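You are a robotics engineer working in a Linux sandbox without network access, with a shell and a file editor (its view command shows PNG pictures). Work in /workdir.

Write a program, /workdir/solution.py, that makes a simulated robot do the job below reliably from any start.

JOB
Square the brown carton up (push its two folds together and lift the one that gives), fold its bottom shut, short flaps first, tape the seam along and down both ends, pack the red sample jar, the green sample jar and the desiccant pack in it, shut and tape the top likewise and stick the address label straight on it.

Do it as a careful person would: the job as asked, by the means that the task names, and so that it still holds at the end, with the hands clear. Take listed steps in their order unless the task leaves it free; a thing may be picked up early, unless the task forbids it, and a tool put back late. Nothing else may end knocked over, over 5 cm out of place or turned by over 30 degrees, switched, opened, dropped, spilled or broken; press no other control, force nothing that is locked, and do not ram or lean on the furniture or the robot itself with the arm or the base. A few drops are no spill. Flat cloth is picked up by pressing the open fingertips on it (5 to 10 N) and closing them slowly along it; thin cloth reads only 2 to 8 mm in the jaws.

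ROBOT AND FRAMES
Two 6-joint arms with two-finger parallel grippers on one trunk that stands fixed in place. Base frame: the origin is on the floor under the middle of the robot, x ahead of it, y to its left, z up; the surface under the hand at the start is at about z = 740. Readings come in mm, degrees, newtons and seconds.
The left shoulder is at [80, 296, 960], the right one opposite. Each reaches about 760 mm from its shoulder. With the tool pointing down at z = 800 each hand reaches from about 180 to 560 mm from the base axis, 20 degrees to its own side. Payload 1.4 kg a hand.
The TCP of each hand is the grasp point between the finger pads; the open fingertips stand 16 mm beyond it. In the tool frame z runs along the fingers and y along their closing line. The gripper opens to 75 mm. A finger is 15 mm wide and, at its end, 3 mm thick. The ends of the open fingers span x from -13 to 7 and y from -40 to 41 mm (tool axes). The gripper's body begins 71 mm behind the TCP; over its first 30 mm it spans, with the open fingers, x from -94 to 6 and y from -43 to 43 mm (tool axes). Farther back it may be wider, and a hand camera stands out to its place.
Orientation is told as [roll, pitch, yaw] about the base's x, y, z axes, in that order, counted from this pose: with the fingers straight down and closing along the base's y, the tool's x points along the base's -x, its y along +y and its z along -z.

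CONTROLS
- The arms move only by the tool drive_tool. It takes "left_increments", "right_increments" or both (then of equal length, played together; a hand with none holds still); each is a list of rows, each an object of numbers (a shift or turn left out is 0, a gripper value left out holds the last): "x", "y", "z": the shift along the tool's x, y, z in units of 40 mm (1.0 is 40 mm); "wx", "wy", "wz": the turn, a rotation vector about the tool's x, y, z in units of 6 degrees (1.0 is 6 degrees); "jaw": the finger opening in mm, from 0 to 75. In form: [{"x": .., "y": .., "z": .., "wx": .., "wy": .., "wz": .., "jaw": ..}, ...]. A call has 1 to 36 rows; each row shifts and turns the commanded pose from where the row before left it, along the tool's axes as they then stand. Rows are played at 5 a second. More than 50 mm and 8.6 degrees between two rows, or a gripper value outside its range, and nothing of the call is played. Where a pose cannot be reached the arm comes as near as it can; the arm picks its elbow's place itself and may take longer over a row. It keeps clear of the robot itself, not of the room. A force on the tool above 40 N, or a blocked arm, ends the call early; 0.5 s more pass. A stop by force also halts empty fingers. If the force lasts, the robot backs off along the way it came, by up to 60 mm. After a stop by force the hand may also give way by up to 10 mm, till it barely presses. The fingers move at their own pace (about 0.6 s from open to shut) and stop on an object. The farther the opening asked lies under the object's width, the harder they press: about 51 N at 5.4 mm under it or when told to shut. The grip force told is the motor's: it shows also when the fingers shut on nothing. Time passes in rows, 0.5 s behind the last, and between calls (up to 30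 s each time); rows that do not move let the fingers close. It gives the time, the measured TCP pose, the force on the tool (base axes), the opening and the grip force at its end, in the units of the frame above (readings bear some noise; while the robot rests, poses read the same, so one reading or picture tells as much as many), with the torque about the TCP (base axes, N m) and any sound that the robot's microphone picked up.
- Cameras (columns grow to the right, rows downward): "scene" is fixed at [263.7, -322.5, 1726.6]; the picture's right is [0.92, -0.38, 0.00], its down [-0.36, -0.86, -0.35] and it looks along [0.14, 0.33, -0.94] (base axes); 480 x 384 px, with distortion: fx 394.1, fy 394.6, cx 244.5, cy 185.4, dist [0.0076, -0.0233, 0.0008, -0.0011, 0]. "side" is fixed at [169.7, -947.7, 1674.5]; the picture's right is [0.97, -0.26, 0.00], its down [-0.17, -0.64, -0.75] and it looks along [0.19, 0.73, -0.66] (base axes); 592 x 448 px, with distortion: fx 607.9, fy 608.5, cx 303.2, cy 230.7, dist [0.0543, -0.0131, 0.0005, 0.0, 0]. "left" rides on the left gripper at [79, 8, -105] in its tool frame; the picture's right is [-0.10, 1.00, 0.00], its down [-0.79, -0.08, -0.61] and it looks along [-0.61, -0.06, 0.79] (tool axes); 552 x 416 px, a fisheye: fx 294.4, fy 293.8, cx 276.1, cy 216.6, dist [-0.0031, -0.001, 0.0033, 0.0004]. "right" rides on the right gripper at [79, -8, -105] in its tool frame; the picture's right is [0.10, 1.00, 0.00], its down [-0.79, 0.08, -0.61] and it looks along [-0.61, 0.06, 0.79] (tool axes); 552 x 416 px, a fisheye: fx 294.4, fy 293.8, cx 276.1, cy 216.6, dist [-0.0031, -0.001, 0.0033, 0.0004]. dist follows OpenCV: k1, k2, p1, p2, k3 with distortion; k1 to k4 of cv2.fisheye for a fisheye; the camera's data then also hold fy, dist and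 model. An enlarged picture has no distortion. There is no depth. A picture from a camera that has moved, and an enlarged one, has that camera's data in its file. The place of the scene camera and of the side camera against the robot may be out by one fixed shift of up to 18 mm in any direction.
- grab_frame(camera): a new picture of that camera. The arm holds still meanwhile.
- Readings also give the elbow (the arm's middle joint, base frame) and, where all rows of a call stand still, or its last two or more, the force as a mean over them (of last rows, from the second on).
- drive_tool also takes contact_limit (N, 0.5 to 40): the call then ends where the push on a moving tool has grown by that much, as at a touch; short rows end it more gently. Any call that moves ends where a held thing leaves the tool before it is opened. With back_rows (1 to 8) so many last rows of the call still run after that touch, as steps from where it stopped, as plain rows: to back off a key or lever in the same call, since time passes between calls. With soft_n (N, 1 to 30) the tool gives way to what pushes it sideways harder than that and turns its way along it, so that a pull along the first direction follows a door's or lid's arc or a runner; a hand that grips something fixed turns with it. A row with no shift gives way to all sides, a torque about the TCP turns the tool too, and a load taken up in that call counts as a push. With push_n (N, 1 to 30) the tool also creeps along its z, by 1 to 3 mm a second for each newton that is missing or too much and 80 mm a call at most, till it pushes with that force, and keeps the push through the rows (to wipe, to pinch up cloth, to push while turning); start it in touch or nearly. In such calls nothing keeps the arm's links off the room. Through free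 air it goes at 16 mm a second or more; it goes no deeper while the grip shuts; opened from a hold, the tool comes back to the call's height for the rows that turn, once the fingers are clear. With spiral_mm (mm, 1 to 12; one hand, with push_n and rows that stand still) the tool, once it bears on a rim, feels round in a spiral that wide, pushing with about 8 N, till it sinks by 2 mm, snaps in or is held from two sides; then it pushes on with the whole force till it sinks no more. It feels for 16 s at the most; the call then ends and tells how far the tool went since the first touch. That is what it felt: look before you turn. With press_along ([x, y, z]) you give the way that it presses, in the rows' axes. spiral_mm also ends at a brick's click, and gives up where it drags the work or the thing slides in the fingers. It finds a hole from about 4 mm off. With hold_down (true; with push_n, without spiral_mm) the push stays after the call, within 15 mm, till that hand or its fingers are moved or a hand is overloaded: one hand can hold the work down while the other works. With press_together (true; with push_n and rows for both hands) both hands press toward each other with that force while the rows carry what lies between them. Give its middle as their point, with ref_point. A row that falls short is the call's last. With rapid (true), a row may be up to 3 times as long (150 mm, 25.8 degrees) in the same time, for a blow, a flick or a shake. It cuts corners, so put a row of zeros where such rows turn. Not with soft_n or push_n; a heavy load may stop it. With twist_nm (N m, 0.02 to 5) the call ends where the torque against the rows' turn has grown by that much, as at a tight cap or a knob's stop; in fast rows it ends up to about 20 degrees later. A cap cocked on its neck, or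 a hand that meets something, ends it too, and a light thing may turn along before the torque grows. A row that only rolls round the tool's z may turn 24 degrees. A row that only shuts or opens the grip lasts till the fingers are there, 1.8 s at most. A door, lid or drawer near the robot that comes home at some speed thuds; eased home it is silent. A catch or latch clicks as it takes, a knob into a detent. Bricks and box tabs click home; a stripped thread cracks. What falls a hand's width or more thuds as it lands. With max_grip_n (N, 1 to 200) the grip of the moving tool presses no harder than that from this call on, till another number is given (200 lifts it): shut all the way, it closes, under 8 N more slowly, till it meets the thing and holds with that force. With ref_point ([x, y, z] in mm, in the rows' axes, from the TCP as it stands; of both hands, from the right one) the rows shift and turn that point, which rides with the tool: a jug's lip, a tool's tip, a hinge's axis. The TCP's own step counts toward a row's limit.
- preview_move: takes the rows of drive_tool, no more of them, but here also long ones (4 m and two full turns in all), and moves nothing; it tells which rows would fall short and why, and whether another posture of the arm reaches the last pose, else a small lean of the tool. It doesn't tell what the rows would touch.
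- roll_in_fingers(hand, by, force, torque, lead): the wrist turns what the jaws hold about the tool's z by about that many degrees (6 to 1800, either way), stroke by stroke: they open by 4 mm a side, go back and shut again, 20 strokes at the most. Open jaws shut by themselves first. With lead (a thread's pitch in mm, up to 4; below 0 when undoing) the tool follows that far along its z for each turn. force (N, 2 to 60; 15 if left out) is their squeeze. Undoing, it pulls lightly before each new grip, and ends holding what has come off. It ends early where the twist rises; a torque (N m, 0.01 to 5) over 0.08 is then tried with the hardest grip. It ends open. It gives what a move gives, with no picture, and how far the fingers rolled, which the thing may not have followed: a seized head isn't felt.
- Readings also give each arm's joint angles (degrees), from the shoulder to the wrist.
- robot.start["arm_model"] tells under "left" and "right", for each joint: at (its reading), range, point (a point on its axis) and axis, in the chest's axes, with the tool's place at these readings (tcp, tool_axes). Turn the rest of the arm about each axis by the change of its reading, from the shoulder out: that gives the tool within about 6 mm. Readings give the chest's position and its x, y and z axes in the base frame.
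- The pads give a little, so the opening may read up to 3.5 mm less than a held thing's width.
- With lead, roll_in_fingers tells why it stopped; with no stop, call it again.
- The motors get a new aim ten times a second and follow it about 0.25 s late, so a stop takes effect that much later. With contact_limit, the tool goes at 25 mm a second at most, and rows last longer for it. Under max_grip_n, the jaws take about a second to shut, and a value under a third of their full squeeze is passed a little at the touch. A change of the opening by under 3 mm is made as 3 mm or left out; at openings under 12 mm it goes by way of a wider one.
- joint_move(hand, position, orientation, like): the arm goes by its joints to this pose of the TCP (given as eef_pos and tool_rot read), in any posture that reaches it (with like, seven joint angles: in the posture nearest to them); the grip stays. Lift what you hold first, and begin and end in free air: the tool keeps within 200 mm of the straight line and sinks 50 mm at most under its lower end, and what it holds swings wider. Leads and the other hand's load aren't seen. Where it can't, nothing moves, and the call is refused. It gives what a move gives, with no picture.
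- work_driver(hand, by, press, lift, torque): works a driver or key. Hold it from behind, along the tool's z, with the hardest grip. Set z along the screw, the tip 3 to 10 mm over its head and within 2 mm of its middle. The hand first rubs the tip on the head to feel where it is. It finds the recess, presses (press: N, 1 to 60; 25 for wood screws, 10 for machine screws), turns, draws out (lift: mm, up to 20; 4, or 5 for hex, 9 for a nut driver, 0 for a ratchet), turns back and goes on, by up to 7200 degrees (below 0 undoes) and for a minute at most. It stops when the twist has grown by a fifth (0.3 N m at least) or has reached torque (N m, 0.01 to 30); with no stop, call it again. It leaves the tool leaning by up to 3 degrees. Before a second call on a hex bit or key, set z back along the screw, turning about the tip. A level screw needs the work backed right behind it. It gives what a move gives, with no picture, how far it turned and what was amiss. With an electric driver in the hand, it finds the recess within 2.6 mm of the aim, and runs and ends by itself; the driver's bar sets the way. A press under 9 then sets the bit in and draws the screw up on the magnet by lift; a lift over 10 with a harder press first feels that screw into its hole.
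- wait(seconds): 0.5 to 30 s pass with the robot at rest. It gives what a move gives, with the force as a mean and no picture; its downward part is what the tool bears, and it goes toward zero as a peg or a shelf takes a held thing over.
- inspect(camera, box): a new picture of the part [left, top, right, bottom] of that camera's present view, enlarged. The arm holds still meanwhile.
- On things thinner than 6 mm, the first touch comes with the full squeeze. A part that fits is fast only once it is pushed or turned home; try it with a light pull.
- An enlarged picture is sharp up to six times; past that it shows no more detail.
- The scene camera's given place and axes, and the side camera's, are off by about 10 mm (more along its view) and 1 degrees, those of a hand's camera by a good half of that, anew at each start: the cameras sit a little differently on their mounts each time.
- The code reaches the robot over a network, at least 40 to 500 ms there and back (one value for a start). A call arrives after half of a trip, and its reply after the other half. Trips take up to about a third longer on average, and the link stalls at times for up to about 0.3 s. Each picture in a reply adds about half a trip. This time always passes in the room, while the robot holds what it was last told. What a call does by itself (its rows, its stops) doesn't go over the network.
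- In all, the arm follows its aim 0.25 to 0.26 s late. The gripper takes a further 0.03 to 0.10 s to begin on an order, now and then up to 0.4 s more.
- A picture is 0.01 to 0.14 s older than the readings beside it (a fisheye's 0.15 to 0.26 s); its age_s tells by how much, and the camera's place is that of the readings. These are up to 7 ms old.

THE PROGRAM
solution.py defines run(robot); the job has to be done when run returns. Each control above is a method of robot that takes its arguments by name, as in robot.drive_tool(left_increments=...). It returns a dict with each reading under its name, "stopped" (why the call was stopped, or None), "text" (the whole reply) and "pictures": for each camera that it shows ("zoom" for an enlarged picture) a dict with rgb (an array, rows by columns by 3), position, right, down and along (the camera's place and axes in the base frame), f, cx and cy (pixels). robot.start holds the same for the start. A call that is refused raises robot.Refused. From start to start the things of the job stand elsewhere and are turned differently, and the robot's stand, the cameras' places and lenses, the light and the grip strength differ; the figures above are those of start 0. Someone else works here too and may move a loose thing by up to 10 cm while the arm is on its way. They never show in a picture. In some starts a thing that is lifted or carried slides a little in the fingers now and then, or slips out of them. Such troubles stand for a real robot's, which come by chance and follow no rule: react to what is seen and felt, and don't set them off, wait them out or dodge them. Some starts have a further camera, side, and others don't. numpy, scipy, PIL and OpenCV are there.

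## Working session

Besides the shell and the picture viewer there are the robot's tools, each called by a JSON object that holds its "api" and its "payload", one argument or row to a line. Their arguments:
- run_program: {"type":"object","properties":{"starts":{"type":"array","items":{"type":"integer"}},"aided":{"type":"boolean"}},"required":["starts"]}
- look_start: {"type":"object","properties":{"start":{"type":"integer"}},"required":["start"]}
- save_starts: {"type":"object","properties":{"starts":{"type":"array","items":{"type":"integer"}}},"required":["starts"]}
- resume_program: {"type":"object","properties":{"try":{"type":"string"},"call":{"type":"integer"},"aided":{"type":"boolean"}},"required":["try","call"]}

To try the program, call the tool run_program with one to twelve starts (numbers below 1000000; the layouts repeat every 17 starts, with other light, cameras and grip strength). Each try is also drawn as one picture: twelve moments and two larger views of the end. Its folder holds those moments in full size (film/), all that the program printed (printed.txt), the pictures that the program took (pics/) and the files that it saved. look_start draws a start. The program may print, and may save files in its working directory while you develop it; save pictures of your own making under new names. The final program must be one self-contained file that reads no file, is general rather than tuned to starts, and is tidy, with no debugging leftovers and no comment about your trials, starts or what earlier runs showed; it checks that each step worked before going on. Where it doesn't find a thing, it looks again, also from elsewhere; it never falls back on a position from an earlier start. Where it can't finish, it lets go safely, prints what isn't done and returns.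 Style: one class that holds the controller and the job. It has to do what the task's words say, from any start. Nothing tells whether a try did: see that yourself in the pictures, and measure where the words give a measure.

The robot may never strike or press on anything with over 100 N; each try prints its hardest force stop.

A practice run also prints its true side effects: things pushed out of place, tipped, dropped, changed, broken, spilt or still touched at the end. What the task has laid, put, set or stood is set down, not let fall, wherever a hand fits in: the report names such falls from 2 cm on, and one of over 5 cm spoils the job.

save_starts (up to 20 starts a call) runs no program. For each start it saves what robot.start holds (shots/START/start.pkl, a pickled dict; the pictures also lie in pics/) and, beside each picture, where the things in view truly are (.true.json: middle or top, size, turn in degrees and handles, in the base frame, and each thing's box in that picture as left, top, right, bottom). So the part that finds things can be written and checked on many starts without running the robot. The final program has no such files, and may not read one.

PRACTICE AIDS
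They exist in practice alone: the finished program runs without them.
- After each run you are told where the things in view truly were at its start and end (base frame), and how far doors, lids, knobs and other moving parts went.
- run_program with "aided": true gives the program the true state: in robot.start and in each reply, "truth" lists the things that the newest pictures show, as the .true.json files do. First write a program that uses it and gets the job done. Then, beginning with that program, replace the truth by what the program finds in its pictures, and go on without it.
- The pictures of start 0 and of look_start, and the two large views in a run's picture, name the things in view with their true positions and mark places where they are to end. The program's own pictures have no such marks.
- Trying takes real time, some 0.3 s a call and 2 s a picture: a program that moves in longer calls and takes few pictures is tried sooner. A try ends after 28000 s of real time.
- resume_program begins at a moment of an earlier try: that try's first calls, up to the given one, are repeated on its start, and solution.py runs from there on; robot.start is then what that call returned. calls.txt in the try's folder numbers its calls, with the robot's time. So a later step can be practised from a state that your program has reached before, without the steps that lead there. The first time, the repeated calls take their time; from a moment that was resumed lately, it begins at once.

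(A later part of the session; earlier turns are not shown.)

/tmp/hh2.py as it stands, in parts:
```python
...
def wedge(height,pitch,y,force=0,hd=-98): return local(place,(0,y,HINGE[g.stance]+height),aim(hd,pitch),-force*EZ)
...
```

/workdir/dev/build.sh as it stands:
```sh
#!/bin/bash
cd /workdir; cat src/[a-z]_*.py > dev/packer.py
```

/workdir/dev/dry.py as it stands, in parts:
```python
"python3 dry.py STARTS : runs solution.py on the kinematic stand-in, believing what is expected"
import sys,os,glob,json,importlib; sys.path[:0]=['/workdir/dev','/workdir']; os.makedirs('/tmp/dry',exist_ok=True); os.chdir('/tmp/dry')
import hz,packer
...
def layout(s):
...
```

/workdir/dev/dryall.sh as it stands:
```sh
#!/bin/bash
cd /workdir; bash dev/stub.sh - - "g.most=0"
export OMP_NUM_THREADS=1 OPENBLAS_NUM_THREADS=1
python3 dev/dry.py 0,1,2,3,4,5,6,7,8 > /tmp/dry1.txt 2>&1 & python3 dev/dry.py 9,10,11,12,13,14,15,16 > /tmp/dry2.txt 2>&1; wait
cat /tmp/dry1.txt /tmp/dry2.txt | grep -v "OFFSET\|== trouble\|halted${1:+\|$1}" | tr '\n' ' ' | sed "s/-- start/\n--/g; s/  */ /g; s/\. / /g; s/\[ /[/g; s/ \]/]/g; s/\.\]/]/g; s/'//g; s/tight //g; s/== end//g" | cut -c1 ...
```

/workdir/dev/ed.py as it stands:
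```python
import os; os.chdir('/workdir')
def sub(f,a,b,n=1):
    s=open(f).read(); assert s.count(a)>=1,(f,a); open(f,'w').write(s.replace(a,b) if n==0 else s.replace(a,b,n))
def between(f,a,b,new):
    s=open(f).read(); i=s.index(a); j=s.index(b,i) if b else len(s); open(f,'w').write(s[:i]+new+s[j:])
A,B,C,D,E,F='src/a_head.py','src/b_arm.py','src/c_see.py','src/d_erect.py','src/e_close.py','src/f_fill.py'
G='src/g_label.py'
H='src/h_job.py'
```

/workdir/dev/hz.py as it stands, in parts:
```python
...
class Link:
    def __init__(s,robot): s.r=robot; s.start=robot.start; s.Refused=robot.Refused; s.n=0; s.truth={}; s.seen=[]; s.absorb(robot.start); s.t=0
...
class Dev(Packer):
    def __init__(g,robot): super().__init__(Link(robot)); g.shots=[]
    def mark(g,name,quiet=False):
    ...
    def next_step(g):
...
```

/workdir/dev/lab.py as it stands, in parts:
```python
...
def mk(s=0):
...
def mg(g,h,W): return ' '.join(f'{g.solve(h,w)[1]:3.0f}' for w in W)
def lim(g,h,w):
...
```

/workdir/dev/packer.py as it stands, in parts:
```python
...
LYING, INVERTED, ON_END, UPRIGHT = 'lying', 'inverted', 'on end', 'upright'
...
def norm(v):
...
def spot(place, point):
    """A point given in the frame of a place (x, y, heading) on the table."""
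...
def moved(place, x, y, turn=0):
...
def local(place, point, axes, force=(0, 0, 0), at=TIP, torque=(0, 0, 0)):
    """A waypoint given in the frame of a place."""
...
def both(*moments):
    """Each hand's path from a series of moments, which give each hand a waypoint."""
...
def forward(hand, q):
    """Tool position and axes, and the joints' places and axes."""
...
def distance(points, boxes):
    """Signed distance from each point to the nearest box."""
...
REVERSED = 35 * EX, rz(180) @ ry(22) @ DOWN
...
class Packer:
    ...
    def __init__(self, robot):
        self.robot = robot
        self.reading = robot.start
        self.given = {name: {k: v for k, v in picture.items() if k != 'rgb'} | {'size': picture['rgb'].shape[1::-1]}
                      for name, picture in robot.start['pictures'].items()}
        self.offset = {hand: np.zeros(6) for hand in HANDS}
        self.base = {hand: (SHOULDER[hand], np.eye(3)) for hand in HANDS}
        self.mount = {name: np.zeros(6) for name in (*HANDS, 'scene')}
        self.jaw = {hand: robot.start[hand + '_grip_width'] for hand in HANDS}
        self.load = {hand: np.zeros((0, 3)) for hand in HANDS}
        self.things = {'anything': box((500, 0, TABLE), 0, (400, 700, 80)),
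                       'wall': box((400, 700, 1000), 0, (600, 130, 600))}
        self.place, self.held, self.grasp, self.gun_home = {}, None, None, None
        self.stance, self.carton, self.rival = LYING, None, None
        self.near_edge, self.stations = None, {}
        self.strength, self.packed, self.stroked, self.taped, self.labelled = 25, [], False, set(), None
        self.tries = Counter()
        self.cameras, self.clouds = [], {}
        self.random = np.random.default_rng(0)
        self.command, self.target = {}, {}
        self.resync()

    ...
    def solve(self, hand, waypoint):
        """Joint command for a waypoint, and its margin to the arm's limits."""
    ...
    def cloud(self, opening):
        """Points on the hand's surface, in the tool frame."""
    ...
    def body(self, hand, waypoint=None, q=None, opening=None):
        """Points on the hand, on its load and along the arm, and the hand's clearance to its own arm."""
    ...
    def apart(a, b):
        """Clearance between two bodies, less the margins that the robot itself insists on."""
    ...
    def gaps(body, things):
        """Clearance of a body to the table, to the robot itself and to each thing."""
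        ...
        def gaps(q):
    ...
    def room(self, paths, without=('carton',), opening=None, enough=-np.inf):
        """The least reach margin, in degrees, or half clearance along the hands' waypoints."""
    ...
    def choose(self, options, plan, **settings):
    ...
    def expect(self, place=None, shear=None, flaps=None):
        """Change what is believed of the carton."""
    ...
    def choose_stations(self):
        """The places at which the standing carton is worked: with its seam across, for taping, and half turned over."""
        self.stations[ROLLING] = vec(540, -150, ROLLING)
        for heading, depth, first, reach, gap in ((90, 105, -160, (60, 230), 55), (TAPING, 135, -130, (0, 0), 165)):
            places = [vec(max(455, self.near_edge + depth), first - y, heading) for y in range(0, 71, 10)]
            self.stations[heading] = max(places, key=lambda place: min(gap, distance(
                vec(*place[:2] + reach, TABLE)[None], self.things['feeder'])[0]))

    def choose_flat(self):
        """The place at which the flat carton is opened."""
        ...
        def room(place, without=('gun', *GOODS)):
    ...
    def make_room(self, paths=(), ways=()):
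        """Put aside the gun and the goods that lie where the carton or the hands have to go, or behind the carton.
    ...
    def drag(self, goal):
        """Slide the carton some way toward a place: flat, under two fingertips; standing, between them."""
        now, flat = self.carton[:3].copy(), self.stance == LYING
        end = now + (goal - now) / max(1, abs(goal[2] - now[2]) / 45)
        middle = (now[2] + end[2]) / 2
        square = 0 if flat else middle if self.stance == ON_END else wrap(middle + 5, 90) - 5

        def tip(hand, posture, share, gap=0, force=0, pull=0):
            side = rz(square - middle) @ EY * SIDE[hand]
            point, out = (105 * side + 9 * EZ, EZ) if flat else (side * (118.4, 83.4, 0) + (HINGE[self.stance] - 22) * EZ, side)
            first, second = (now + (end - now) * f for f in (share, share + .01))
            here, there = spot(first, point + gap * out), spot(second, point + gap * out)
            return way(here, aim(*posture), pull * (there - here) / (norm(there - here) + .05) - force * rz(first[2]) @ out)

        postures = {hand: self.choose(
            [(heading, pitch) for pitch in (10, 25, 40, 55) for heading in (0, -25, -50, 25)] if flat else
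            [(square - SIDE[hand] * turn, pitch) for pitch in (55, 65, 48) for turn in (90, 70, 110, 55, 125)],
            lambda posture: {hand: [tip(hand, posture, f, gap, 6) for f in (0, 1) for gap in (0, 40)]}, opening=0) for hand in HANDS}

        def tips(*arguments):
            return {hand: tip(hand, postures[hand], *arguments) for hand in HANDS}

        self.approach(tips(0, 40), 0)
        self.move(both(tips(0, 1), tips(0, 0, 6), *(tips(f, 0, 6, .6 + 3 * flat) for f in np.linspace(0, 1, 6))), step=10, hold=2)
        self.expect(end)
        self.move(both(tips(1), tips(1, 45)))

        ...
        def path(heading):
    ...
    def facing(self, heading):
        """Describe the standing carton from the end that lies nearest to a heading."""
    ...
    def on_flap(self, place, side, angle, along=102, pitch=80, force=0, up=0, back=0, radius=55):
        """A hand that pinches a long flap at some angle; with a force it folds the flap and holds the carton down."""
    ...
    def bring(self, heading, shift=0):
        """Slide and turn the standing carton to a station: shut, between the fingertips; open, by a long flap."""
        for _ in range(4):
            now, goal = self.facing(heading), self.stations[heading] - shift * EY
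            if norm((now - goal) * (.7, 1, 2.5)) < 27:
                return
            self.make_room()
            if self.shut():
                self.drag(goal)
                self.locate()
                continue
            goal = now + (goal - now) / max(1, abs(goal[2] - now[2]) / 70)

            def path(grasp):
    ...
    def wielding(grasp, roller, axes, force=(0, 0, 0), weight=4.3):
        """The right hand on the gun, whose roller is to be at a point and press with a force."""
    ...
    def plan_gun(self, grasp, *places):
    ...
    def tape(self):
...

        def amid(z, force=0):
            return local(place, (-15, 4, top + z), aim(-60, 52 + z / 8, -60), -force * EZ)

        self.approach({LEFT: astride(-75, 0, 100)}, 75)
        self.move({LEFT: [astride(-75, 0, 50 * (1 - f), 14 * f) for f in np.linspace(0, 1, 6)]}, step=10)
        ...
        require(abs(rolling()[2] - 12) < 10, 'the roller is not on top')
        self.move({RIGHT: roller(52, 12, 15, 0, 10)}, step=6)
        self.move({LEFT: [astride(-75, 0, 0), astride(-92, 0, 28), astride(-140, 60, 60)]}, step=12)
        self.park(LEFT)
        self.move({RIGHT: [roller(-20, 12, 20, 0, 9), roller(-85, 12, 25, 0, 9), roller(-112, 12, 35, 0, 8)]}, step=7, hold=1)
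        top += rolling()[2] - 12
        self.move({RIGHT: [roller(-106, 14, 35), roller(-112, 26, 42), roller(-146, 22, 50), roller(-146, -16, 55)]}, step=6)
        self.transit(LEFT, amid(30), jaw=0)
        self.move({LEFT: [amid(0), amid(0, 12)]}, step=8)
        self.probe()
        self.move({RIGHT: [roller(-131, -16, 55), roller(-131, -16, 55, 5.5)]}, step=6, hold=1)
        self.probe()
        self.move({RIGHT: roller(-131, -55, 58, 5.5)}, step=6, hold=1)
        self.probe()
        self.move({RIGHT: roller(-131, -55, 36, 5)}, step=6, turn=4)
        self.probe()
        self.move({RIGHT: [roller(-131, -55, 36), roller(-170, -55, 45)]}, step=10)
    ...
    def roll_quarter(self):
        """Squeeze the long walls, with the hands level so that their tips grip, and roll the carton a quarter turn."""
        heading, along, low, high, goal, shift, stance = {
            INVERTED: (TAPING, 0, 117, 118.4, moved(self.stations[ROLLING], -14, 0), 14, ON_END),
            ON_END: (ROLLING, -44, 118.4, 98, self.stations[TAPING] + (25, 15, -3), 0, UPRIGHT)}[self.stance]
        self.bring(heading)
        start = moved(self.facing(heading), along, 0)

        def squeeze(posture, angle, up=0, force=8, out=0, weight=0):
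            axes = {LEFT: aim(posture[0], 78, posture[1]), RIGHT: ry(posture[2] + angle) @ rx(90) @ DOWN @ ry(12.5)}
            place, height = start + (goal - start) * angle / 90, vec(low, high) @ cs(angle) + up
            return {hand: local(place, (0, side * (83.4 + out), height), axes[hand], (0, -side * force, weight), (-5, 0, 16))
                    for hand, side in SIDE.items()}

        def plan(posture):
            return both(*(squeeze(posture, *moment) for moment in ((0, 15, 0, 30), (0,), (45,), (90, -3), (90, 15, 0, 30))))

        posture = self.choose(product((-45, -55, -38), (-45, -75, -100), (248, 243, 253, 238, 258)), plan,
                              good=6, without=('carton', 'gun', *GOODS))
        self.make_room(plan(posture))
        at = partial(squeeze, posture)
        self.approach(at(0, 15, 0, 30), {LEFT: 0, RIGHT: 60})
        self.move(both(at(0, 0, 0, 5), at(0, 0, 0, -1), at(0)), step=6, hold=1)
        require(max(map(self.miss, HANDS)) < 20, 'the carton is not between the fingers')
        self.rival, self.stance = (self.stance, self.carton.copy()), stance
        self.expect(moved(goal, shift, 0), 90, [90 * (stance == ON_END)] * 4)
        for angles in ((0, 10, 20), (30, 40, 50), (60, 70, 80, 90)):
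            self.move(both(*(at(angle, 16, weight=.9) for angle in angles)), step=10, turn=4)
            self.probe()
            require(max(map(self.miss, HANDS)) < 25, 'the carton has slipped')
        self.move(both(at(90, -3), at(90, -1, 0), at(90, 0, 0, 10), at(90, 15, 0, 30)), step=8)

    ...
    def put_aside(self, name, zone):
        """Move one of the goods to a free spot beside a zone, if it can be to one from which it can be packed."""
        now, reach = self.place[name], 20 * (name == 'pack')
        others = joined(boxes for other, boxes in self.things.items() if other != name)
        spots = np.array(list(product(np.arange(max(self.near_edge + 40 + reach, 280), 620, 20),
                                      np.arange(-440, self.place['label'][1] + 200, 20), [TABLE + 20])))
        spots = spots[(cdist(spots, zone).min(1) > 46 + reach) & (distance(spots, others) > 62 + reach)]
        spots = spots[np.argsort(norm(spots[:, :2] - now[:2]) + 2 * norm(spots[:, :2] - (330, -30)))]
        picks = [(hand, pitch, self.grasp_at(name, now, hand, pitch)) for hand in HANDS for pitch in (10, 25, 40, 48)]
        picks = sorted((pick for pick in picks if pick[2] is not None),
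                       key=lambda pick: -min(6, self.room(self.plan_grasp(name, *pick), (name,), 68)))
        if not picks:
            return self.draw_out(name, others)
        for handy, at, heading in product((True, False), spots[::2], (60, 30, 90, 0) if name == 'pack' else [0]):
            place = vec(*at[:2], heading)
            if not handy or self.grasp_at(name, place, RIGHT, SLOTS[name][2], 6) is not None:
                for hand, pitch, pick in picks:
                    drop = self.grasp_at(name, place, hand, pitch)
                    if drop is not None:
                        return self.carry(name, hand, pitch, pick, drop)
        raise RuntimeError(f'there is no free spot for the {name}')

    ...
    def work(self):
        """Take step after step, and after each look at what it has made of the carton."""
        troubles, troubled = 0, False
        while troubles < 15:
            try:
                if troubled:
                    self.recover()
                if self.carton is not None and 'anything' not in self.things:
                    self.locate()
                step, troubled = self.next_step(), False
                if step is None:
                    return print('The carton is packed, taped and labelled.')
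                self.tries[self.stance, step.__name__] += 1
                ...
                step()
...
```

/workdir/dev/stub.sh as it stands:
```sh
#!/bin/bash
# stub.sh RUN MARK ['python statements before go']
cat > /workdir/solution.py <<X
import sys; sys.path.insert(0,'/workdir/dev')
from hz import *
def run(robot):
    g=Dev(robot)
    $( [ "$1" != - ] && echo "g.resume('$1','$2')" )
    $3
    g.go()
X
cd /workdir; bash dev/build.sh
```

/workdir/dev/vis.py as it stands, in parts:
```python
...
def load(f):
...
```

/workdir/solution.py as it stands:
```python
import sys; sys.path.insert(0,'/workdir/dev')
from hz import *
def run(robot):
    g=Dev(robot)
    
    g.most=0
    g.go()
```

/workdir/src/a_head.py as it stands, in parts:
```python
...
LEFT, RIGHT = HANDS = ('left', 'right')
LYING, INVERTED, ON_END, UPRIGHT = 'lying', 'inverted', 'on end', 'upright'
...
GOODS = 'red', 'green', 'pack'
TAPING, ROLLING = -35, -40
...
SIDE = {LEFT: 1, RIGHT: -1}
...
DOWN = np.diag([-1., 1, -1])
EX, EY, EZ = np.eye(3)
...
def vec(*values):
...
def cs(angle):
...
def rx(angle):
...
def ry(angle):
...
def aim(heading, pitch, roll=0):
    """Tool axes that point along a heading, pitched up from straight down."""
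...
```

```bash
cd /workdir; python3 - <<'E'
import sys; sys.path.insert(0,'/workdir/dev')
from ed import *
sub(D,"        self.stations[ROLLING] = vec(540, -150, ROLLING)\n","")
sub(D,"""self.things['feeder'])[0]))
""","""self.things['feeder'])[0]))
        self.stations[ROLLING] = vec(540, self.stations[TAPING][1] - 20, ROLLING)
""")
between(E,"        def squeeze(posture","        self.make_room(plan",'''        def squeeze(posture, angle, up=0, force=8, out=0, weight=0):
            aside, (turn, roll), base = posture
            axes = {LEFT: aim(turn, 78, roll), RIGHT: ry(base + angle) @ rx(90) @ DOWN @ ry(12.5)}
            place, height = start + (goal - aside * EY - start) * angle / 90, vec(low, high) @ cs(angle) + up
            return {hand: local(place, (0, side * (83.4 + out), height), axes[hand], (0, -side * force, weight), (-5, 0, 16))
                    for hand, side in SIDE.items()}

        def plan(posture):
            return both(*(squeeze(posture, *moment) for moment in ((0, 15, 0, 30), (0,), (45,), (90, -3), (90, 15, 0, 30))))

        postures = product((0, 15, 30), ((-45, -45), (-41, -55), (-47, -75), (-47, -100)), (248, 243, 253, 238, 258))
        posture = self.choose(postures, plan, good=6, without=('carton', 'gun', *GOODS))
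''')
sub(E,"self.expect(moved(goal, shift, 0), 90,","self.expect(moved(goal - posture[0] * EY, shift, 0), 90,")
E
J=1 bash dev/dryall.sh " drag\| carry [rgp]\| gun"
```

```text
-- 0 roll_flap 1308 {HH: 0} roll_flap 1310 {HH: -10} fold_far 1329 {HH: -5} roll_quarter 1546 {r:reach: 4} roll_flap 1308 {HH: 2} roll_flap 1310 {HH: -4} fold_far 1329 {HH: 0} fold_pair 1299 {HH: 4} The carton is packed, taped and labelled  call 306 t=982 cpu=37 
-- 1 The carton is packed, taped and labelled  call 309 t=988 cpu=32 
-- 2 #3 TROUBLE no posture fits open_flat:1198 make_room:1092 ready_gun:1437 shift_gun:61 shift_gun:1409 choose:544 require:51  call 3 t=10 cpu=2 
-- 3 roll_quarter 1538 {l:feeder: 3} roll_quarter 1546 {l:feeder: 3, r:reach: 3} The carton is packed, taped and labelled  call 307 t=979 cpu=37 
-- 4 open_tube 1165 {l:pack: 1} The carton is packed, taped and labelled  call 310 t=985 cpu=31 
-- 5 The carton is packed, taped and labelled  call 318 t=989 cpu=30 
-- 6 The carton is packed, taped and labelled  call 324 t=1007 cpu=33 
-- 7  call 134 t=411 cpu=10 
-- 8 The carton is packed, taped and labelled  call 320 t=1012 cpu=33 
-- 9 take_gun 1376 {r:reach: 4} tape 1466 {r:reach: 4} lay_gun 1403 {r:reach: 4} lay_gun 1406 {r:reach: 4} roll_quarter 1546 {l:feeder: 2, r:reach: 4} take_gun 1376 {r:reach: 4} tape 1466 {r:reach: 4} lay_gun 1403 {r:reach: 4} lay_gun 1406 {r:reach: 4} The carton is packed, taped and labelled  call 310 t=996 cpu=34 
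-- 10 The carton is packed, taped and labelled  call 315 t=990 cpu=43 
-- 11 The carton is packed, taped and labelled  call 323 t=996 cpu=31 
-- 12 roll_quarter 1546 {l:feeder: 1} roll_quarter 1546 {l:feeder: -3, r:reach: 2} The carton is packed, taped and labelled  call 323 t=1028 cpu=38 
-- 13 #22 TROUBLE there is no free spot for the pack open_flat:1198 make_room:1094 put_aside:1656  call 22 t=56 cpu=5 
-- 14 The carton is packed, taped and labelled  call 316 t=991 cpu=29 
-- 15 stick_label 1733 {HH: -1} The carton is packed, taped and labelled  call 323 t=1005 cpu=32 
-- 16 The carton is packed, taped and labelled  call 332 t=1046 cpu=31 
```

```bash
cd /workdir; grep -A30 "start 7" /tmp/dry1.txt | grep -v OFFSET | head -30 | cut -c1-250; cat >> /tmp/hh2.py <<'E'
import os; os.environ['J']='1'
g=mk(0); print(g.offset); g.stance=INVERTED; g.expect(g.stations[90],90,(0,85,0,85)); place=g.facing(90); g.jaw={LEFT:0,RIGHT:75}
def cmdnear(a,b):
    Q=g.solve(LEFT,a)[0],g.solve(RIGHT,b)[0]; o=g.offset; g.offset={h:np.zeros(6) for h in HANDS}; A,B=g.body(LEFT,q=Q[0]),g.body(RIGHT,q=Q[1]); g.offset=o; d=cdist(A[0],B[0]); i,j=np.unravel_index(d.argmin(),d.shape)
    return round(d.min()),g.cloud(g.jaw[LEFT])[i].round(),g.cloud(g.jaw[RIGHT])[j].round(),(forward(LEFT,Q[0])[0]-a[0]).round(),(forward(RIGHT,Q[1])[0]-b[0]).round()
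for hd in (-90,-99,-108):
  for ang,f in ((0,0),(35,5)): print(hd,ang,f,cmdnear(g.on_flap(place,-1,ang,force=f),wedge(-28,4,55,6,hd)))
E
python3 /tmp/hh2.py | tail -7
```

```text
-- start 7
 carry red l10 [305. 160.]
 carry green l10 [405. 140.]
 drag [ 540. -210.  -40.] [ 540. -180.  -40.]
#134 TROUBLE no posture fits roll_quarter:1520 bring:1248 drag:64 drag:1127 choose:544 require:51
halted
== end call 134 t=411 cpu=10
-- start 8
 carry green l10 [335. 220.]
 carry pack l25 [595. 300.]
 drag [ 398.4 -175.5   17. ] [ 445. -155.    0.]
 carry red l10 [335.  20.]
 carry red r45 [ 537. -159.]
 carry green l10 [335.  20.]
 carry green r10 [ 492. -124.]
 carry pack l25 [315.  40.]
 carry pack r30 [ 455. -118.]
 drag [ 455. -130.  -35.] [ 455. -170.  -35.]
{'left': array([-0.9,  0.8,  1.2,  3.7,  1.7, -2.5]), 'right': array([-0.5,  0.9,  2.2,  4.1,  3.4,  1.9])}
-90 0 0 (29, array([ 2., -5.,  6.]), array([-100.,   62.,  -58.]), array([ -5., -11.,  37.]), array([19., 19.,  5.]))
-90 35 5 (6, array([-18.,  -5.,   6.]), array([-80.,  62., -45.]), array([-8., -7.,  0.]), array([19., 19.,  5.]))
-99 0 0 (24, array([ 2., -3., 16.]), array([-100.,   62.,  -58.]), array([ -5., -11.,  37.]), array([19., 18.,  5.]))
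-99 35 5 (11, array([-8.,  3., 16.]), array([-80.,  62., -45.]), array([-8., -7.,  0.]), array([19., 18.,  5.]))
-108 0 0 (31, array([ 2., -3., 16.]), array([-100.,   62.,  -58.]), array([ -5., -11.,  37.]), array([19., 18.,  5.]))
-108 35 5 (19, array([-8., -3., 16.]), array([-67.,  62., -32.]), array([-8., -7.,  0.]), array([19., 18.,  5.]))
```

```bash
cd /workdir; python3 - <<'E'
import sys; sys.path.insert(0,'/workdir/dev')
from ed import *
sub(E,"if norm((now - goal) * (.7, 1, 2.5)) < 27:","if norm((now - goal) * (.7, 1, 2.5)) < self.slack + 16 * (self.stance == ON_END):")
sub(H,"step, troubled = self.next_step(), False","step, self.slack, troubled = self.next_step(), 17 if troubled else 27, False")
sub(B,"self.near_edge, self.stations = None, {}","self.near_edge, self.stations, self.slack = None, {}, None")
sub(D,"for pitch in (55, 65, 48) for turn in (90, 70, 110, 55, 125)]","for pitch in (55, 65, 48, 78) for turn in (90, 70, 110, 55, 125)]")
sub('dev/hz.py',"    def __init__(g,robot): super().__init__(Link(robot)); g.shots=[]","    def __init__(g,robot): super().__init__(Link(robot)); g.shots=[]; g.slack=27")
E
bash dev/build.sh
cat > /tmp/s2.py <<'E'
import sys; sys.path.insert(0,'/workdir/dev')
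import os; os.environ['J']='1'
from lab import *
g=mk(2); print(g.place['gun'],g.offset[RIGHT],g.near_edge,g.carton)
for pitch in (10,25,40,55):
    gr=(np.zeros(3), ry(-pitch) @ DOWN); W=g.plan_gun(gr,g.place['gun'])[RIGHT]; print(pitch,[lim(g,RIGHT,w) for w in W],g.room({RIGHT:W},('gun',),62))
W=g.plan_gun(REVERSED,g.place['gun'])[RIGHT]; print([lim(g,RIGHT,w) for w in W])
for s in range(17): print(s,layout(s)[1]['gun'],layout(s)[0])
g=mk(13); print(g.place,g.carton,g.near_edge)
E
python3 /tmp/s2.py; J=1 python3 dev/dry.py 13 | cut -c1-200
```

```text
[ 530.3 -612.8   42. ] [0.5 0.4 2.4 1.7 3.9 3.8] 376.0 [ 523.4 -287.5   17.     2.     0.     0.     0.     0. ]
10 ['-32:[-33  83  12  78  77 -78]', '-46:[-33  74  12  86  77 -78]'] -46.37117710430687
25 ['-18:[-37  83  12  75  62 -81]', '-32:[-37  74  12  84  62 -81]'] -32.44731707512756
40 ['-9:[-42  84  12  73  46 -85]', '-22:[-42  75  12  82  46 -85]'] -21.779645871055777
55 ['-8:[-45  87  12  72  31 -88]', '-15:[-45  78  12  81  31 -88]'] -15.341543932192735
['-12:[-41  86  12  74  64  94]', '-22:[-41  77  12  83  64  94]']
0 [ 347. -519.   10.] [ 412. -150.    0.]
1 [ 454.4 -568.    10. ] [ 519.4 -199.     1. ]
2 [ 508. -616.   25.] [ 523.4 -287.5   17. ]
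3 [ 329. -522.    0.] [ 415.5 -207.4  -41. ]
4 [ 450.8 -539.7   10. ] [ 515.8 -170.7   -4.1]
5 [ 397. -569.   10.] [ 462. -200.    0.]
6 [ 477.5 -559.1   10. ] [ 542.5 -190.1   24. ]
7 [ 358. -624.   10.] [ 423. -255.    0.]
8 [ 333.4 -544.5   10. ] [ 398.4 -175.5   17. ]
9 [ 431.  -647.7   10. ] [ 496.  -278.7   -5. ]
10 [ 378. -419.    2.] [ 346.8 -118.     2. ]
11 [ 447. -569.   10.] [ 512. -200.    0.]
12 [ 384. -557.   15.] [ 542.4 -164.7   83. ]
13 [ 447. -669.   10.] [ 512. -300.    0.]
14 [ 426.1 -483.8   10. ] [ 491.1 -114.8   -2.9]
15 [ 394.7 -538.3   10. ] [ 459.7 -169.3   34. ]
16 [ 447. -619.   10.] [ 512. -250.    0.]
{'label': array([621.8,  35.8,  -2.1]), 'red': array([629.3, -69.5, 102. ]), 'green': array([409. ,  76. , -92.7]), 'pack': array([501.5,  63.9, -15.3]), 'gun': array([ 430. , -697.1,    1.2])} [ 512. -300.    0.    2.    0.    0.    0.    0.] 365.0
-- start 13
 carry red r48 [445. 160.]
 carry green l10 [545. 160.]
#22 TROUBLE there is no free spot for the pack open_flat:1198 make_room:1094 put_aside:1656
halted
== end call 22 t=56 cpu=6
```

```bash
cd /workdir; ls shots/13 shots/13/pics; python3 dev/mont.py /tmp/m.png 3 1.0 shots/13/pics/000_scene.png shots/2/pics/000_scene.png shots/7/pics/000_scene.png shots/0/pics/000_scene.png shots/10/pics/000_scene.png shots/12/pics/000_scene.png
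```

```text
shots/13:
pics
start.pkl

shots/13/pics:
000_left.json
000_left.png
000_left.true.json
000_right.json
000_right.png
000_right.true.json
000_scene.json
000_scene.png
000_scene.true.json
000_side.json
000_side.png
000_side.true.json
```

View /tmp/m.png

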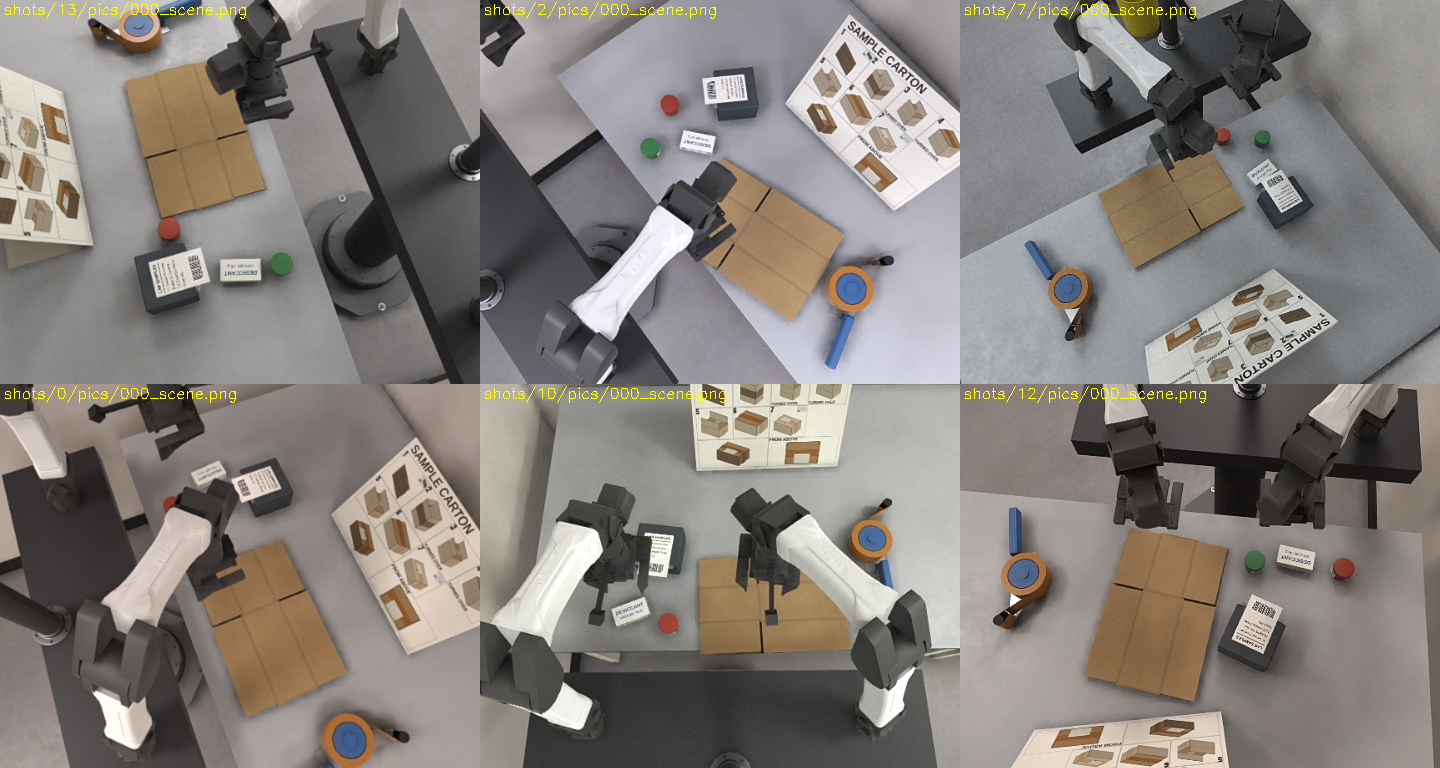

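```bash
cd /workdir; python3 - <<'E'
import sys; sys.path.insert(0,'/workdir/dev')
from ed import *
between(F,"        spots = spots[(cdist","        picks = [(hand",'''        spots = spots[(cdist(spots, zone).min(1) > 42 + reach) & (distance(spots, others) > 44 + reach)]
        crowded = np.maximum(62 + reach - distance(spots, others), 0)
        spots = spots[np.argsort(norm(spots[:, :2] - now[:2]) + 2 * norm(spots[:, :2] - (330, -30)) + 20 * crowded)]
''')
sub(F,"product((True, False), spots[::2],","product((True, False), spots,")
E
bash dev/stub.sh - - "g.most=0"; J=1 python3 dev/dry.py 13,7 | grep -v OFFSET | cut -c1-200
```

```text
-- start 13
 carry red r48 [445. 160.]
 carry green l10 [545. 140.]
 carry pack l40 [605. 220.]
 drag [ 512. -300.    0.] [ 445. -215.    0.]
 gun [ 430.  -697.1    1.2] [ 415.  -697.1   25. ]
#133 TROUBLE the left hand cannot reach [ 489. -144.  963.] tape:1481 transit:504
halted
== end call 133 t=393 cpu=14
-- start 7
 carry red l10 [305. 140.]
 carry green l10 [405. 120.]
#134 TROUBLE no posture fits roll_quarter:1534 choose:544 require:51
halted
== end call 134 t=409 cpu=12
```

```bash
cd /workdir; cat > /tmp/am.py <<'E'
import sys; sys.path.insert(0,'/workdir/dev')
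from lab import *
g=mk(0); g.jaw[LEFT]=0; g.grasp=REVERSED; g.load[RIGHT]=(GUN-REVERSED[0])@REVERSED[1]
def off(h,w): return norm(forward(h,g.solve(h,w)[0])[0]-forward(h,g.solve(h,(*w[:2],np.zeros(6)))[0])[0])
for stance in (INVERTED,UPRIGHT):
  top=HINGE[stance]+CARD
  for place in ((455,-130,-35),(490,-160,-35),(500,-170,-35)):
    turn=rz(-35)
    def roller(x, z, lean, push=0, weight=0): return g.wielding(g.grasp, spot(place, (x, 0, top + z)), turn @ rx(90) @ rz(lean - 90), turn @ (push, 0, -weight))
    print(stance,place,'astride',mg(g,LEFT,[local(place,(x,y,top+z),aim(0,32+z/12),-f*EZ) for x,y,z,f in((-75,0,100,0),(-75,0,0,22),(-92,0,28,0))]),'right',mg(g,RIGHT,[roller(*a) for a in ((165,-50,8),(131,-50,8,-5),(135,34,14),(102,12,14,0,8),(-112,12,35,0,8),(-146,22,50),(-131,-16,55,5.5),(-131,-55,58,5.5),(-170,-55,45),(-170,100,25))]))
    for hd,p,r,x in ((-60,52,-60,-15),(-45,52,-60,-15),(-30,52,-60,-15),(-45,58,-60,-15),(-45,52,-45,-15),(-45,52,-60,-25)):
        W=[local(place,(x,4,top+z),aim(hd,p+z/8,r),-f*EZ) for z,f in((30,0),(0,0),(0,12))]
        print('   ',hd,p,r,x,mg(g,LEFT,W),'off',round(off(LEFT,W[-1])),'apart',[round(g.apart(g.body(LEFT,W[1]),g.body(RIGHT,roller(*a)))) for a in((-146,-16,55),(-131,-55,58),(-131,-55,36))])
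E
python3 /tmp/am.py
```

```text
inverted (455, -130, -35) astride  40  34  47 right  36  32  42  46  51  41  32  30  38  51
    -60 52 -60 -15  29  29  29 off 87 apart [23, 21, 27]
    -45 52 -60 -15  52  54  54 off 99 apart [9, 5, 12]
    -30 52 -60 -15  66  67  67 off 114 apart [9, 3, 0]
    -45 58 -60 -15  48  51  51 off 102 apart [5, 1, 9]
    -45 52 -45 -15  53  55  55 off 99 apart [16, 4, 1]
    -45 52 -60 -25  52  54  54 off 97 apart [12, 6, 6]
inverted (490, -160, -35) astride  19  26  41 right  33  29  30  42  50  45  33  25  33  52
    -60 52 -60 -15 -13 -14 -14 off 91 apart [19, 22, 13]
    -45 52 -60 -15  33  30  30 off 107 apart [9, 5, 12]
    -30 52 -60 -15  53  51  51 off 122 apart [9, 3, 0]
    -45 58 -60 -15  46  45  45 off 111 apart [5, 1, 9]
    -45 52 -45 -15  32  29  29 off 107 apart [16, 4, 1]
    -45 52 -60 -25  41  39  39 off 105 apart [12, 6, 6]
inverted (500, -170, -35) astride   7  20  32 right  23  28  21  41  50  44  32  23  32  52
    -60 52 -60 -15 -26 -27 -27 off 92 apart [18, 25, 1]
    -45 52 -60 -15  20  17  17 off 109 apart [9, 5, 12]
    -30 52 -60 -15  47  45  45 off 124 apart [9, 3, 0]
    -45 58 -60 -15  39  36  36 off 114 apart [5, 1, 9]
    -45 52 -45 -15  19  16  16 off 109 apart [16, 4, 1]
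    -45 52 -60 -25  29  26  26 off 108 apart [12, 6, 6]
upright (455, -130, -35) astride  58  50  64 right  36  32  42  46  34  35  26  23  27  62
    -60 52 -60 -15  41  44  44 off 89 apart [23, 21, 27]
    -45 52 -60 -15  52  54  54 off 101 apart [9, 5, 12]
    -30 52 -60 -15  66  67  67 off 116 apart [9, 3, 0]
    -45 58 -60 -15  48  51  51 off 103 apart [5, 1, 9]
    -45 52 -45 -15  53  55  55 off 102 apart [16, 4, 1]
    -45 52 -60 -25  52  54  54 off 99 apart [12, 6, 6]
upright (490, -160, -35) astride  49  42  57 right  33  29  39  42  33  30  21  17  21  60
    -60 52 -60 -15   7   3   3 off 97 apart [23, 21, 27]
    -45 52 -60 -15  47  44  44 off 110 apart [9, 5, 12]
    -30 52 -60 -15  62  59  59 off 124 apart [9, 3, 0]
    -45 58 -60 -15  49  51  51 off 113 apart [5, 1, 9]
    -45 52 -45 -15  47  44  44 off 110 apart [16, 4, 1]
    -45 52 -60 -25  51  49  49 off 108 apart [12, 6, 6]
upright (500, -170, -35) astride  43  39  51 right  33  28  38  41  33  28  19  15  20  60
    -60 52 -60 -15  -6 -10 -10 off 97 apart [20, 22, 17]
    -45 52 -60 -15  39  34  34 off 113 apart [9, 5, 12]
    -30 52 -60 -15  56  53  53 off 127 apart [9, 3, 0]
    -45 58 -60 -15  48  45  45 off 116 apart [5, 1, 9]
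    -45 52 -45 -15  39  34  34 off 113 apart [16, 4, 1]
    -45 52 -60 -25  45  42  42 off 111 apart [12, 6, 6]
```

```bash
cd /workdir; cat > /tmp/rq2.py <<'E'
import sys; sys.path.insert(0,'/workdir/dev')
import os; os.environ['J']='1'
from lab import *
for s in (7,13):
    g=mk(s); g.stance=INVERTED; g.jaw={LEFT:0,RIGHT:60}; print(s,g.place['label'],g.stations)
    for start,goal,low,high in [(g.stations[TAPING],moved((540,y,-40),-14,0),117,118.4) for y in (-160,-180,-210)]+[(moved((540,y,-40),-44,0),vec(*e),118.4,98) for y in (-180,-210) for e in ((480,-145,-38),(480,-175,-38),(480,-200,-42),(455,-175,-38))]:
      def squeeze(posture, angle, up=0, force=8, out=0, weight=0):
            axes = {LEFT: aim(posture[0], posture[3], posture[1]), RIGHT: ry(posture[2] + angle) @ rx(90) @ DOWN @ ry(12.5)}
            place, height = start + (goal - start) * angle / 90, vec(low,high) @ cs(angle) + up
            return {hand: local(place, (0, side * (83.4 + out), height), axes[hand], (0, -side * force, weight), (-5, 0, 16)) for hand, side in SIDE.items()}
      M=((0, 15, 0, 30), (0,), (45,), (90, -3), (90, 15, 0, 30)); o=[]
      for p in ((-45,-45,243,78),(-41,-55,243,78),(-47,-75,243,78),(-47,-100,243,78),(-47,-120,243,78)):
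        W=[squeeze(p,*m) for m in M]
        G=np.array([g.gaps(g.body(LEFT,w[LEFT]),[g.things['feeder'],g.things['placard']]) for w in W])
        o.append(f"{min(g.solve(LEFT,w[LEFT])[1] for w in W):3.0f}/{G[:,2].min():3.0f}@{G[:,2].argmin()}/{G[:,3].min():2.0f}")
      print('  ',start.round(),goal.round(),*o,'right',max((round(min(g.solve(RIGHT,squeeze((0,0,b,78),*m)[RIGHT])[1] for m in M)),b) for b in (233,238,243,248,253)))
E
python3 /tmp/rq2.py
```

```text
7 [578.8  39.7   0. ] {90: array([ 455., -230.,   90.]), -35: array([ 455., -160.,  -35.]), -40: array([ 540., -180.,  -40.])}
   [ 455. -160.  -35.] [ 529. -151.  -40.]  15/ -4@4/43  22/  6@3/39  -4/ 11@3/18  -4/ -2@3/15   4/-25@3/16 right (11, 253)
   [ 455. -160.  -35.] [ 529. -171.  -40.]  10/ -4@4/43  20/  6@3/39  -6/ 11@3/22  -5/ -2@3/20  -4/-19@3/17 right (9, 248)
   [ 455. -160.  -35.] [ 529. -201.  -40.]  -4/ -4@4/43   9/ 10@4/39 -15/ 18@3/30 -15/ -0@1/28 -10/-18@3/25 right (8, 238)
   [ 506. -152.  -40.] [ 480. -145.  -38.]  20/ -2@3/63  23/ -8@3/59  18/ -5@3/38  18/-22@3/36  18/-31@3/37 right (9, 243)
   [ 506. -152.  -40.] [ 480. -175.  -38.]  20/ -0@3/63  23/ -1@3/59  18/ -2@3/38  18/-16@3/36  18/-27@4/37 right (7, 238)
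   [ 506. -152.  -40.] [ 480. -200.  -42.]  20/  4@4/63  23/  7@3/59  18/  2@3/38  18/-11@3/36  18/-22@1/37 right (7, 238)
   [ 506. -152.  -40.] [ 455. -175.  -38.]  20/  4@3/63  23/ 10@3/59  18/  3@3/38  18/-16@3/36  18/-23@4/37 right (7, 238)
   [ 506. -182.  -40.] [ 480. -145.  -38.]  22/ -2@3/63  26/ -8@3/59  13/ -5@3/38  13/-22@3/36  18/-31@3/37 right (10, 238)
   [ 506. -182.  -40.] [ 480. -175.  -38.]  22/ -0@3/63  26/ -1@3/59  13/ -2@3/38  13/-16@3/36  18/-27@4/37 right (8, 233)
   [ 506. -182.  -40.] [ 480. -200.  -42.]  22/  4@4/63  26/  7@3/59  13/  2@3/38  13/-11@3/36  18/-21@4/37 right (8, 233)
   [ 506. -182.  -40.] [ 455. -175.  -38.]  22/  4@3/63  26/ 10@3/59  13/  3@3/38  13/-16@3/36  18/-23@4/37 right (8, 233)
13 [621.8  35.8  -2.1] {90: array([ 470., -160.,   90.]), -35: array([ 500., -170.,  -35.]), -40: array([ 540., -190.,  -40.])}
   [ 500. -170.  -35.] [ 529. -151.  -40.]  15/ 18@4/85  26/ 13@3/81  -5/  9@3/60  -5/ -2@3/58   4/-25@3/59 right (8, 233)
   [ 500. -170.  -35.] [ 529. -171.  -40.]  10/ 18@4/85  20/ 15@3/81  -6/ 14@3/65  -5/ -2@3/62  -5/-23@3/60 right (6, 233)
   [ 500. -170.  -35.] [ 529. -201.  -40.]  -5/ 17@4/86   9/ 22@3/81 -15/ 18@1/73 -15/ -0@1/70 -10/-18@3/68 right (3, 233)
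   [ 506. -152.  -40.] [ 480. -145.  -38.]  26/ 10@3/106  29/ 15@3/102  22/ -1@3/81  22/-13@3/79  23/-19@1/80 right (4, 238)
   [ 506. -152.  -40.] [ 480. -175.  -38.]  26/ 14@4/106  29/ 16@1/102  22/  5@3/81  22/-14@3/79  21/-19@1/80 right (2, 233)
   [ 506. -152.  -40.] [ 480. -200.  -42.]  26/ 15@3/106  29/ 16@1/102  20/ 12@3/81  20/-15@3/79  22/-19@1/80 right (2, 233)
   [ 506. -152.  -40.] [ 455. -175.  -38.]  26/ 20@1/106  29/ 16@1/102  22/ 12@3/81  22/-12@3/79  20/-19@1/80 right (2, 233)
   [ 506. -182.  -40.] [ 480. -145.  -38.]  28/ 10@3/106  32/ 15@3/102  13/ -1@3/81  13/-13@3/79  18/-16@4/80 right (5, 233)
   [ 506. -182.  -40.] [ 480. -175.  -38.]  28/ 14@4/106  32/ 16@4/102  13/  5@3/81  13/-14@3/79  18/-16@4/80 right (2, 233)
   [ 506. -182.  -40.] [ 480. -200.  -42.]  28/ 15@3/106  32/ 17@4/102  13/ 12@3/81  13/-15@3/79  18/-18@4/80 right (2, 233)
   [ 506. -182.  -40.] [ 455. -175.  -38.]  28/ 23@1/106  32/ 22@1/102  13/ 12@3/81  13/-12@3/79  18/-15@1/80 right (2, 233)
```

```bash
cd /workdir; python3 - <<'E'
import sys; sys.path.insert(0,'/workdir/dev')
from ed import *
sub(E,"(goal - aside * EY - start)","(goal - aside * (.8, 1, 0) - start)".replace("(.8, 1, 0)","vec(.8, 1, 0)"))
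sub(E,"moved(goal - posture[0] * EY, shift, 0)","moved(goal - posture[0] * vec(.8, 1, 0), shift, 0)")
sub(E,"(248, 243, 253, 238, 258)","(248, 243, 253, 238, 233)")
sub(E,'''        def amid(z, force=0):
            return local(place, (-15, 4, top + z), aim(-60, 52 + z / 8, -60), -force * EZ)

''','''        def amid(heading, z, push=0):
            return local(place, (-15, 4, top + z), aim(heading, 52 + z / 8, -60), push * (heading / 10 - 6) * EZ)

        amid = partial(amid, self.choose((-60, -55, -50, -45), lambda heading: {LEFT: [amid(heading, 30)]}, good=5))
''')
sub(E,"[amid(0), amid(0, 12)]","[amid(0), amid(0, 1)]")
sub(D,"(TAPING, 135, -130, (0, 0), 165)","(TAPING, 128, -130, (0, 0), 160)")
E
bash dev/stub.sh - - "g.most=0"; J=1 python3 dev/dry.py 13,7 | grep -v OFFSET | cut -c1-200;  python3 dev/dry.py 2 | grep -v OFFSET | cut -c1-200; bash dev/stub.sh - - "g.most=4"
```

```text
-- start 13
 carry red r48 [445. 160.]
 carry green l10 [545. 140.]
 carry pack l40 [605. 220.]
 drag [ 512. -300.    0.] [ 445. -215.    0.]
 gun [ 430.  -697.1    1.2] [ 415.  -697.1   25. ]
  tight tape 1483 {'hl': 0}
  tight tape 1485 {'hl': 1}
  tight tape 1487 {'hl': 2}
  tight tape 1491 {'hl': 1}
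  tight tape 1494 {'hl': 1}
  tight roll_quarter 1539 {'r:reach': 4}
  tight roll_quarter 1547 {'l:feeder': 4, 'r:reach': 3}
 carry red r45 [ 551. -219.]
 carry green l10 [405.  20.]
 carry green r10 [ 506. -184.]
 carry pack l40 [425.  40.]
 carry pack r30 [470. -98.]
  tight overbend 1314 {'l:feeder': 1}
  tight overbend 1315 {'l:feeder': 1}
  tight tape 1483 {'hl': 4}
  tight tape 1485 {'hl': 3}
  tight tape 1487 {'hl': 4}
  tight tape 1491 {'hl': 2}
  tight tape 1494 {'hl': 2}
 drag [ 493. -160.  -35.] [ 493. -200.  -35.]
#299 TROUBLE no posture fits stick_label:1714 take_label:1697 bring:1248 drag:64 drag:1127 choose:544 require:51
halted
== end call 299 t=927 cpu=28
-- start 7
 carry red l10 [305. 140.]
 carry green l10 [405. 120.]
  tight roll_quarter 1547 {'l:feeder': 3}
 carry red r45 [ 513. -219.]
 carry green l10 [325. -20.]
 carry green r10 [ 468. -184.]
  tight touch 1625 {'l:pack': 0, 'l:reach': 4}
 carry pack l48 [325.   0.]
 carry pack r30 [ 455. -168.]
  tight roll_flap 1310 {'l:feeder': 3}
  tight fold_far 1329 {'l:feeder': 2}
  tight overbend 1314 {'l:feeder': 2}
  tight overbend 1315 {'l:feeder': 2}
  tight fold_far 1335 {'l:feeder': 3}
 drag [ 455. -160.  -35.] [ 455. -230.  -35.]
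  tight drag 1138 {'l:reach': 4}
The carton is packed, taped and labelled.
== end call 307 t=979 cpu=25
-- start 2
 carry green l10 [476. 140.]
 carry pack l25 [436. 260.]
 drag [ 523.4 -287.5   17. ] [ 445. -200.    0.]
 gun [ 508. -616.   25.] [ 486. -616.   35.]
  tight tape 1483 {'hl': 0}
  tight tape 1485 {'hl': 1}
  tight tape 1487 {'hl': 2}
  tight tape 1491 {'hl': 1}
  tight tape 1494 {'hl': 1}
 carry red l40 [416.  40.]
 carry red r45 [ 586. -159.]
 carry green l10 [416.  60.]
 carry green r10 [ 541. -124.]
  tight set_down 1611 {'r:reach': -8}
#196 TROUBLE the right hand cannot reach [ 537. -122.  900.] pack:1669 carry:59 carry:1606 set_down:1611 move:54 move:387
halted
== end call 196 t=580 cpu=19
```

```bash
cd /workdir; python3 - <<'E'
import sys; sys.path.insert(0,'/workdir/dev')
from ed import *
sub(D,"(TAPING, 128, -130, (0, 0), 160)","(TAPING, 112, -130, (0, 0), 160)")
sub(E,"self.stations[TAPING] + (25, 15, -3), 0, UPRIGHT)","vec(480, self.stations[TAPING][1] + 15, -38), 0, UPRIGHT)")
sub(E,"< self.slack + 16 * (self.stance == ON_END):","< self.slack + 16 * (self.stance == ON_END) and now[0] > self.near_edge + 85:")
E
bash dev/stub.sh - - "g.most=0"; (J=1 python3 dev/dry.py 13 | grep -v OFFSET | cut -c1-200 > /tmp/a.txt; J=2 python3 dev/dry.py 13 | grep -v OFFSET | cut -c1-200 >> /tmp/a.txt ) &  python3 dev/dry.py 2,13 | grep -v OFFSET | cut -c1-200; wait; cat /tmp/a.txt; bash dev/stub.sh - - "g.most=4"
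```

```text
-- start 2
 carry green l10 [476. 140.]
 carry pack l25 [436. 260.]
 drag [ 523.4 -287.5   17. ] [ 445. -200.    0.]
 gun [ 508. -616.   25.] [ 486. -616.   35.]
  tight tape 1483 {'hl': 4}
  tight tape 1485 {'hl': 3}
  tight tape 1487 {'hl': 4}
  tight tape 1491 {'hl': 2}
  tight tape 1494 {'hl': 2}
 carry red l25 [536.  60.]
 carry red r45 [ 537. -159.]
 carry green r40 [ 416. -340.]
 carry green r10 [ 492. -124.]
 carry pack l10 [436.  80.]
 carry pack r30 [481. -98.]
 gun [ 486. -616.   35.] [ 508. -616.   25.]
The carton is packed, taped and labelled.
== end call 334 t=1035 cpu=23
-- start 13
 carry red r48 [485. 160.]
 carry green l10 [405. 220.]
 carry pack l25 [605. 180.]
 drag [ 512. -300.    0.] [ 445. -215.    0.]
 gun [ 447. -669.   10.] [ 455. -669.   25.]
 carry red r45 [ 537. -159.]
 carry green l10 [405.  80.]
 carry green r10 [ 492. -124.]
 carry pack l48 [425.  80.]
 carry pack r30 [ 470. -168.]
 drag [ 477. -130.  -35.] [ 477. -200.  -35.]
#300 TROUBLE no posture fits stick_label:1714 take_label:1697 bring:1248 drag:64 drag:1127 choose:544 require:51
halted
== end call 300 t=927 cpu=20
-- start 13
 carry red r48 [445. 160.]
 carry green l10 [545. 140.]
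 carry pack l40 [605. 220.]
 drag [ 512. -300.    0.] [ 445. -215.    0.]
 gun [ 430.  -697.1    1.2] [ 415.  -697.1   25. ]
 carry red r45 [ 537. -169.]
 carry green l10 [405.  80.]
 carry green r10 [ 492. -134.]
 carry pack l40 [425.  80.]
 carry pack r30 [470. -98.]
  tight overbend 1314 {'l:feeder': 1}
  tight overbend 1315 {'l:feeder': 1}
 drag [ 477. -140.  -35.] [ 477. -180.  -35.]
 gun [ 415.  -697.1   25. ] [ 430.  -697.1    1.2]
The carton is packed, taped and labelled.
== end call 339 t=1062 cpu=24
-- start 13
 carry red r40 [485. 160.]
 carry green l10 [405. 200.]
 carry pack l25 [605. 200.]
 drag [ 512. -300.    0.] [ 445. -200.    0.]
 gun [ 431.9 -678.7    1.8] [ 415.  -698.7   25. ]
 carry red r45 [ 537. -159.]
 carry green l10 [405.  80.]
 carry green r10 [ 492. -124.]
 carry pack l25 [425.  80.]
 carry pack r30 [470. -98.]
 drag [ 477. -130.  -35.] [ 477. -170.  -35.]
 gun [ 415.  -698.7   25. ] [ 431.9 -678.7    1.8]
The carton is packed, taped and labelled.
== end call 339 t=1054 cpu=21
```

```bash
cd /workdir; cat > /tmp/dg.py <<'E'
import sys; sys.path.insert(0,'/workdir/dev')
from lab import *
g=mk(13); g.stance=UPRIGHT
for n in GOODS: del g.things[n]
for pitch in (48,55,65,78):
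  o=[]
  for turn in (90,70,55,45,35):
    W=[way(spot(p,(0,83.4+gap,82)),aim(-35-turn,pitch),-f*rz(-35)@EY) for p in ((477,-130,-35),(477,-200,-35)) for gap,f in ((0,6),(40,6),(40,0))]
    o.append(mg(g,LEFT,W)+' f%3.0f'%min(g.gaps(g.body(LEFT,w,opening=0),[g.things['feeder']])[2] for w in W))
  print(pitch,' | '.join(o))
E
python3 /tmp/dg.py
```

```text
48 -74 -86 -86 -102 -109 -109 f  6 |  -9 -21 -21 -37 -44 -44 f  1 |  35  25  25   4  -6  -6 f  7 |  47  44  45  25  22  22 f 25 |  54  51  55  40  40  40 f 27
55 -81 -94 -94 -104 -114 -114 f  6 |  -6 -17 -17 -26 -35 -35 f -8 |  35  33  39  22  16  16 f -2 |  42  39  45  43  41  41 f 22 |  50  47  53  52  51  51 f 25
65 -94 -110 -110 -112 -126 -126 f 18 |   8 -12 -12 -10 -23 -23 f-13 |  27  25  30  32  29  34 f -2 |  35  32  37  41  37  43 f 17 |  45  41  47  51  47  53 f 21
78 -123 -139 -139 -136 -154 -154 f 52 |   8  -7  -7  12  -6  -6 f-14 |  19  15  20  25  21  26 f -2 |  29  24  30  36  31  36 f 11 |  38  35  41  42  42  44 f 16
```

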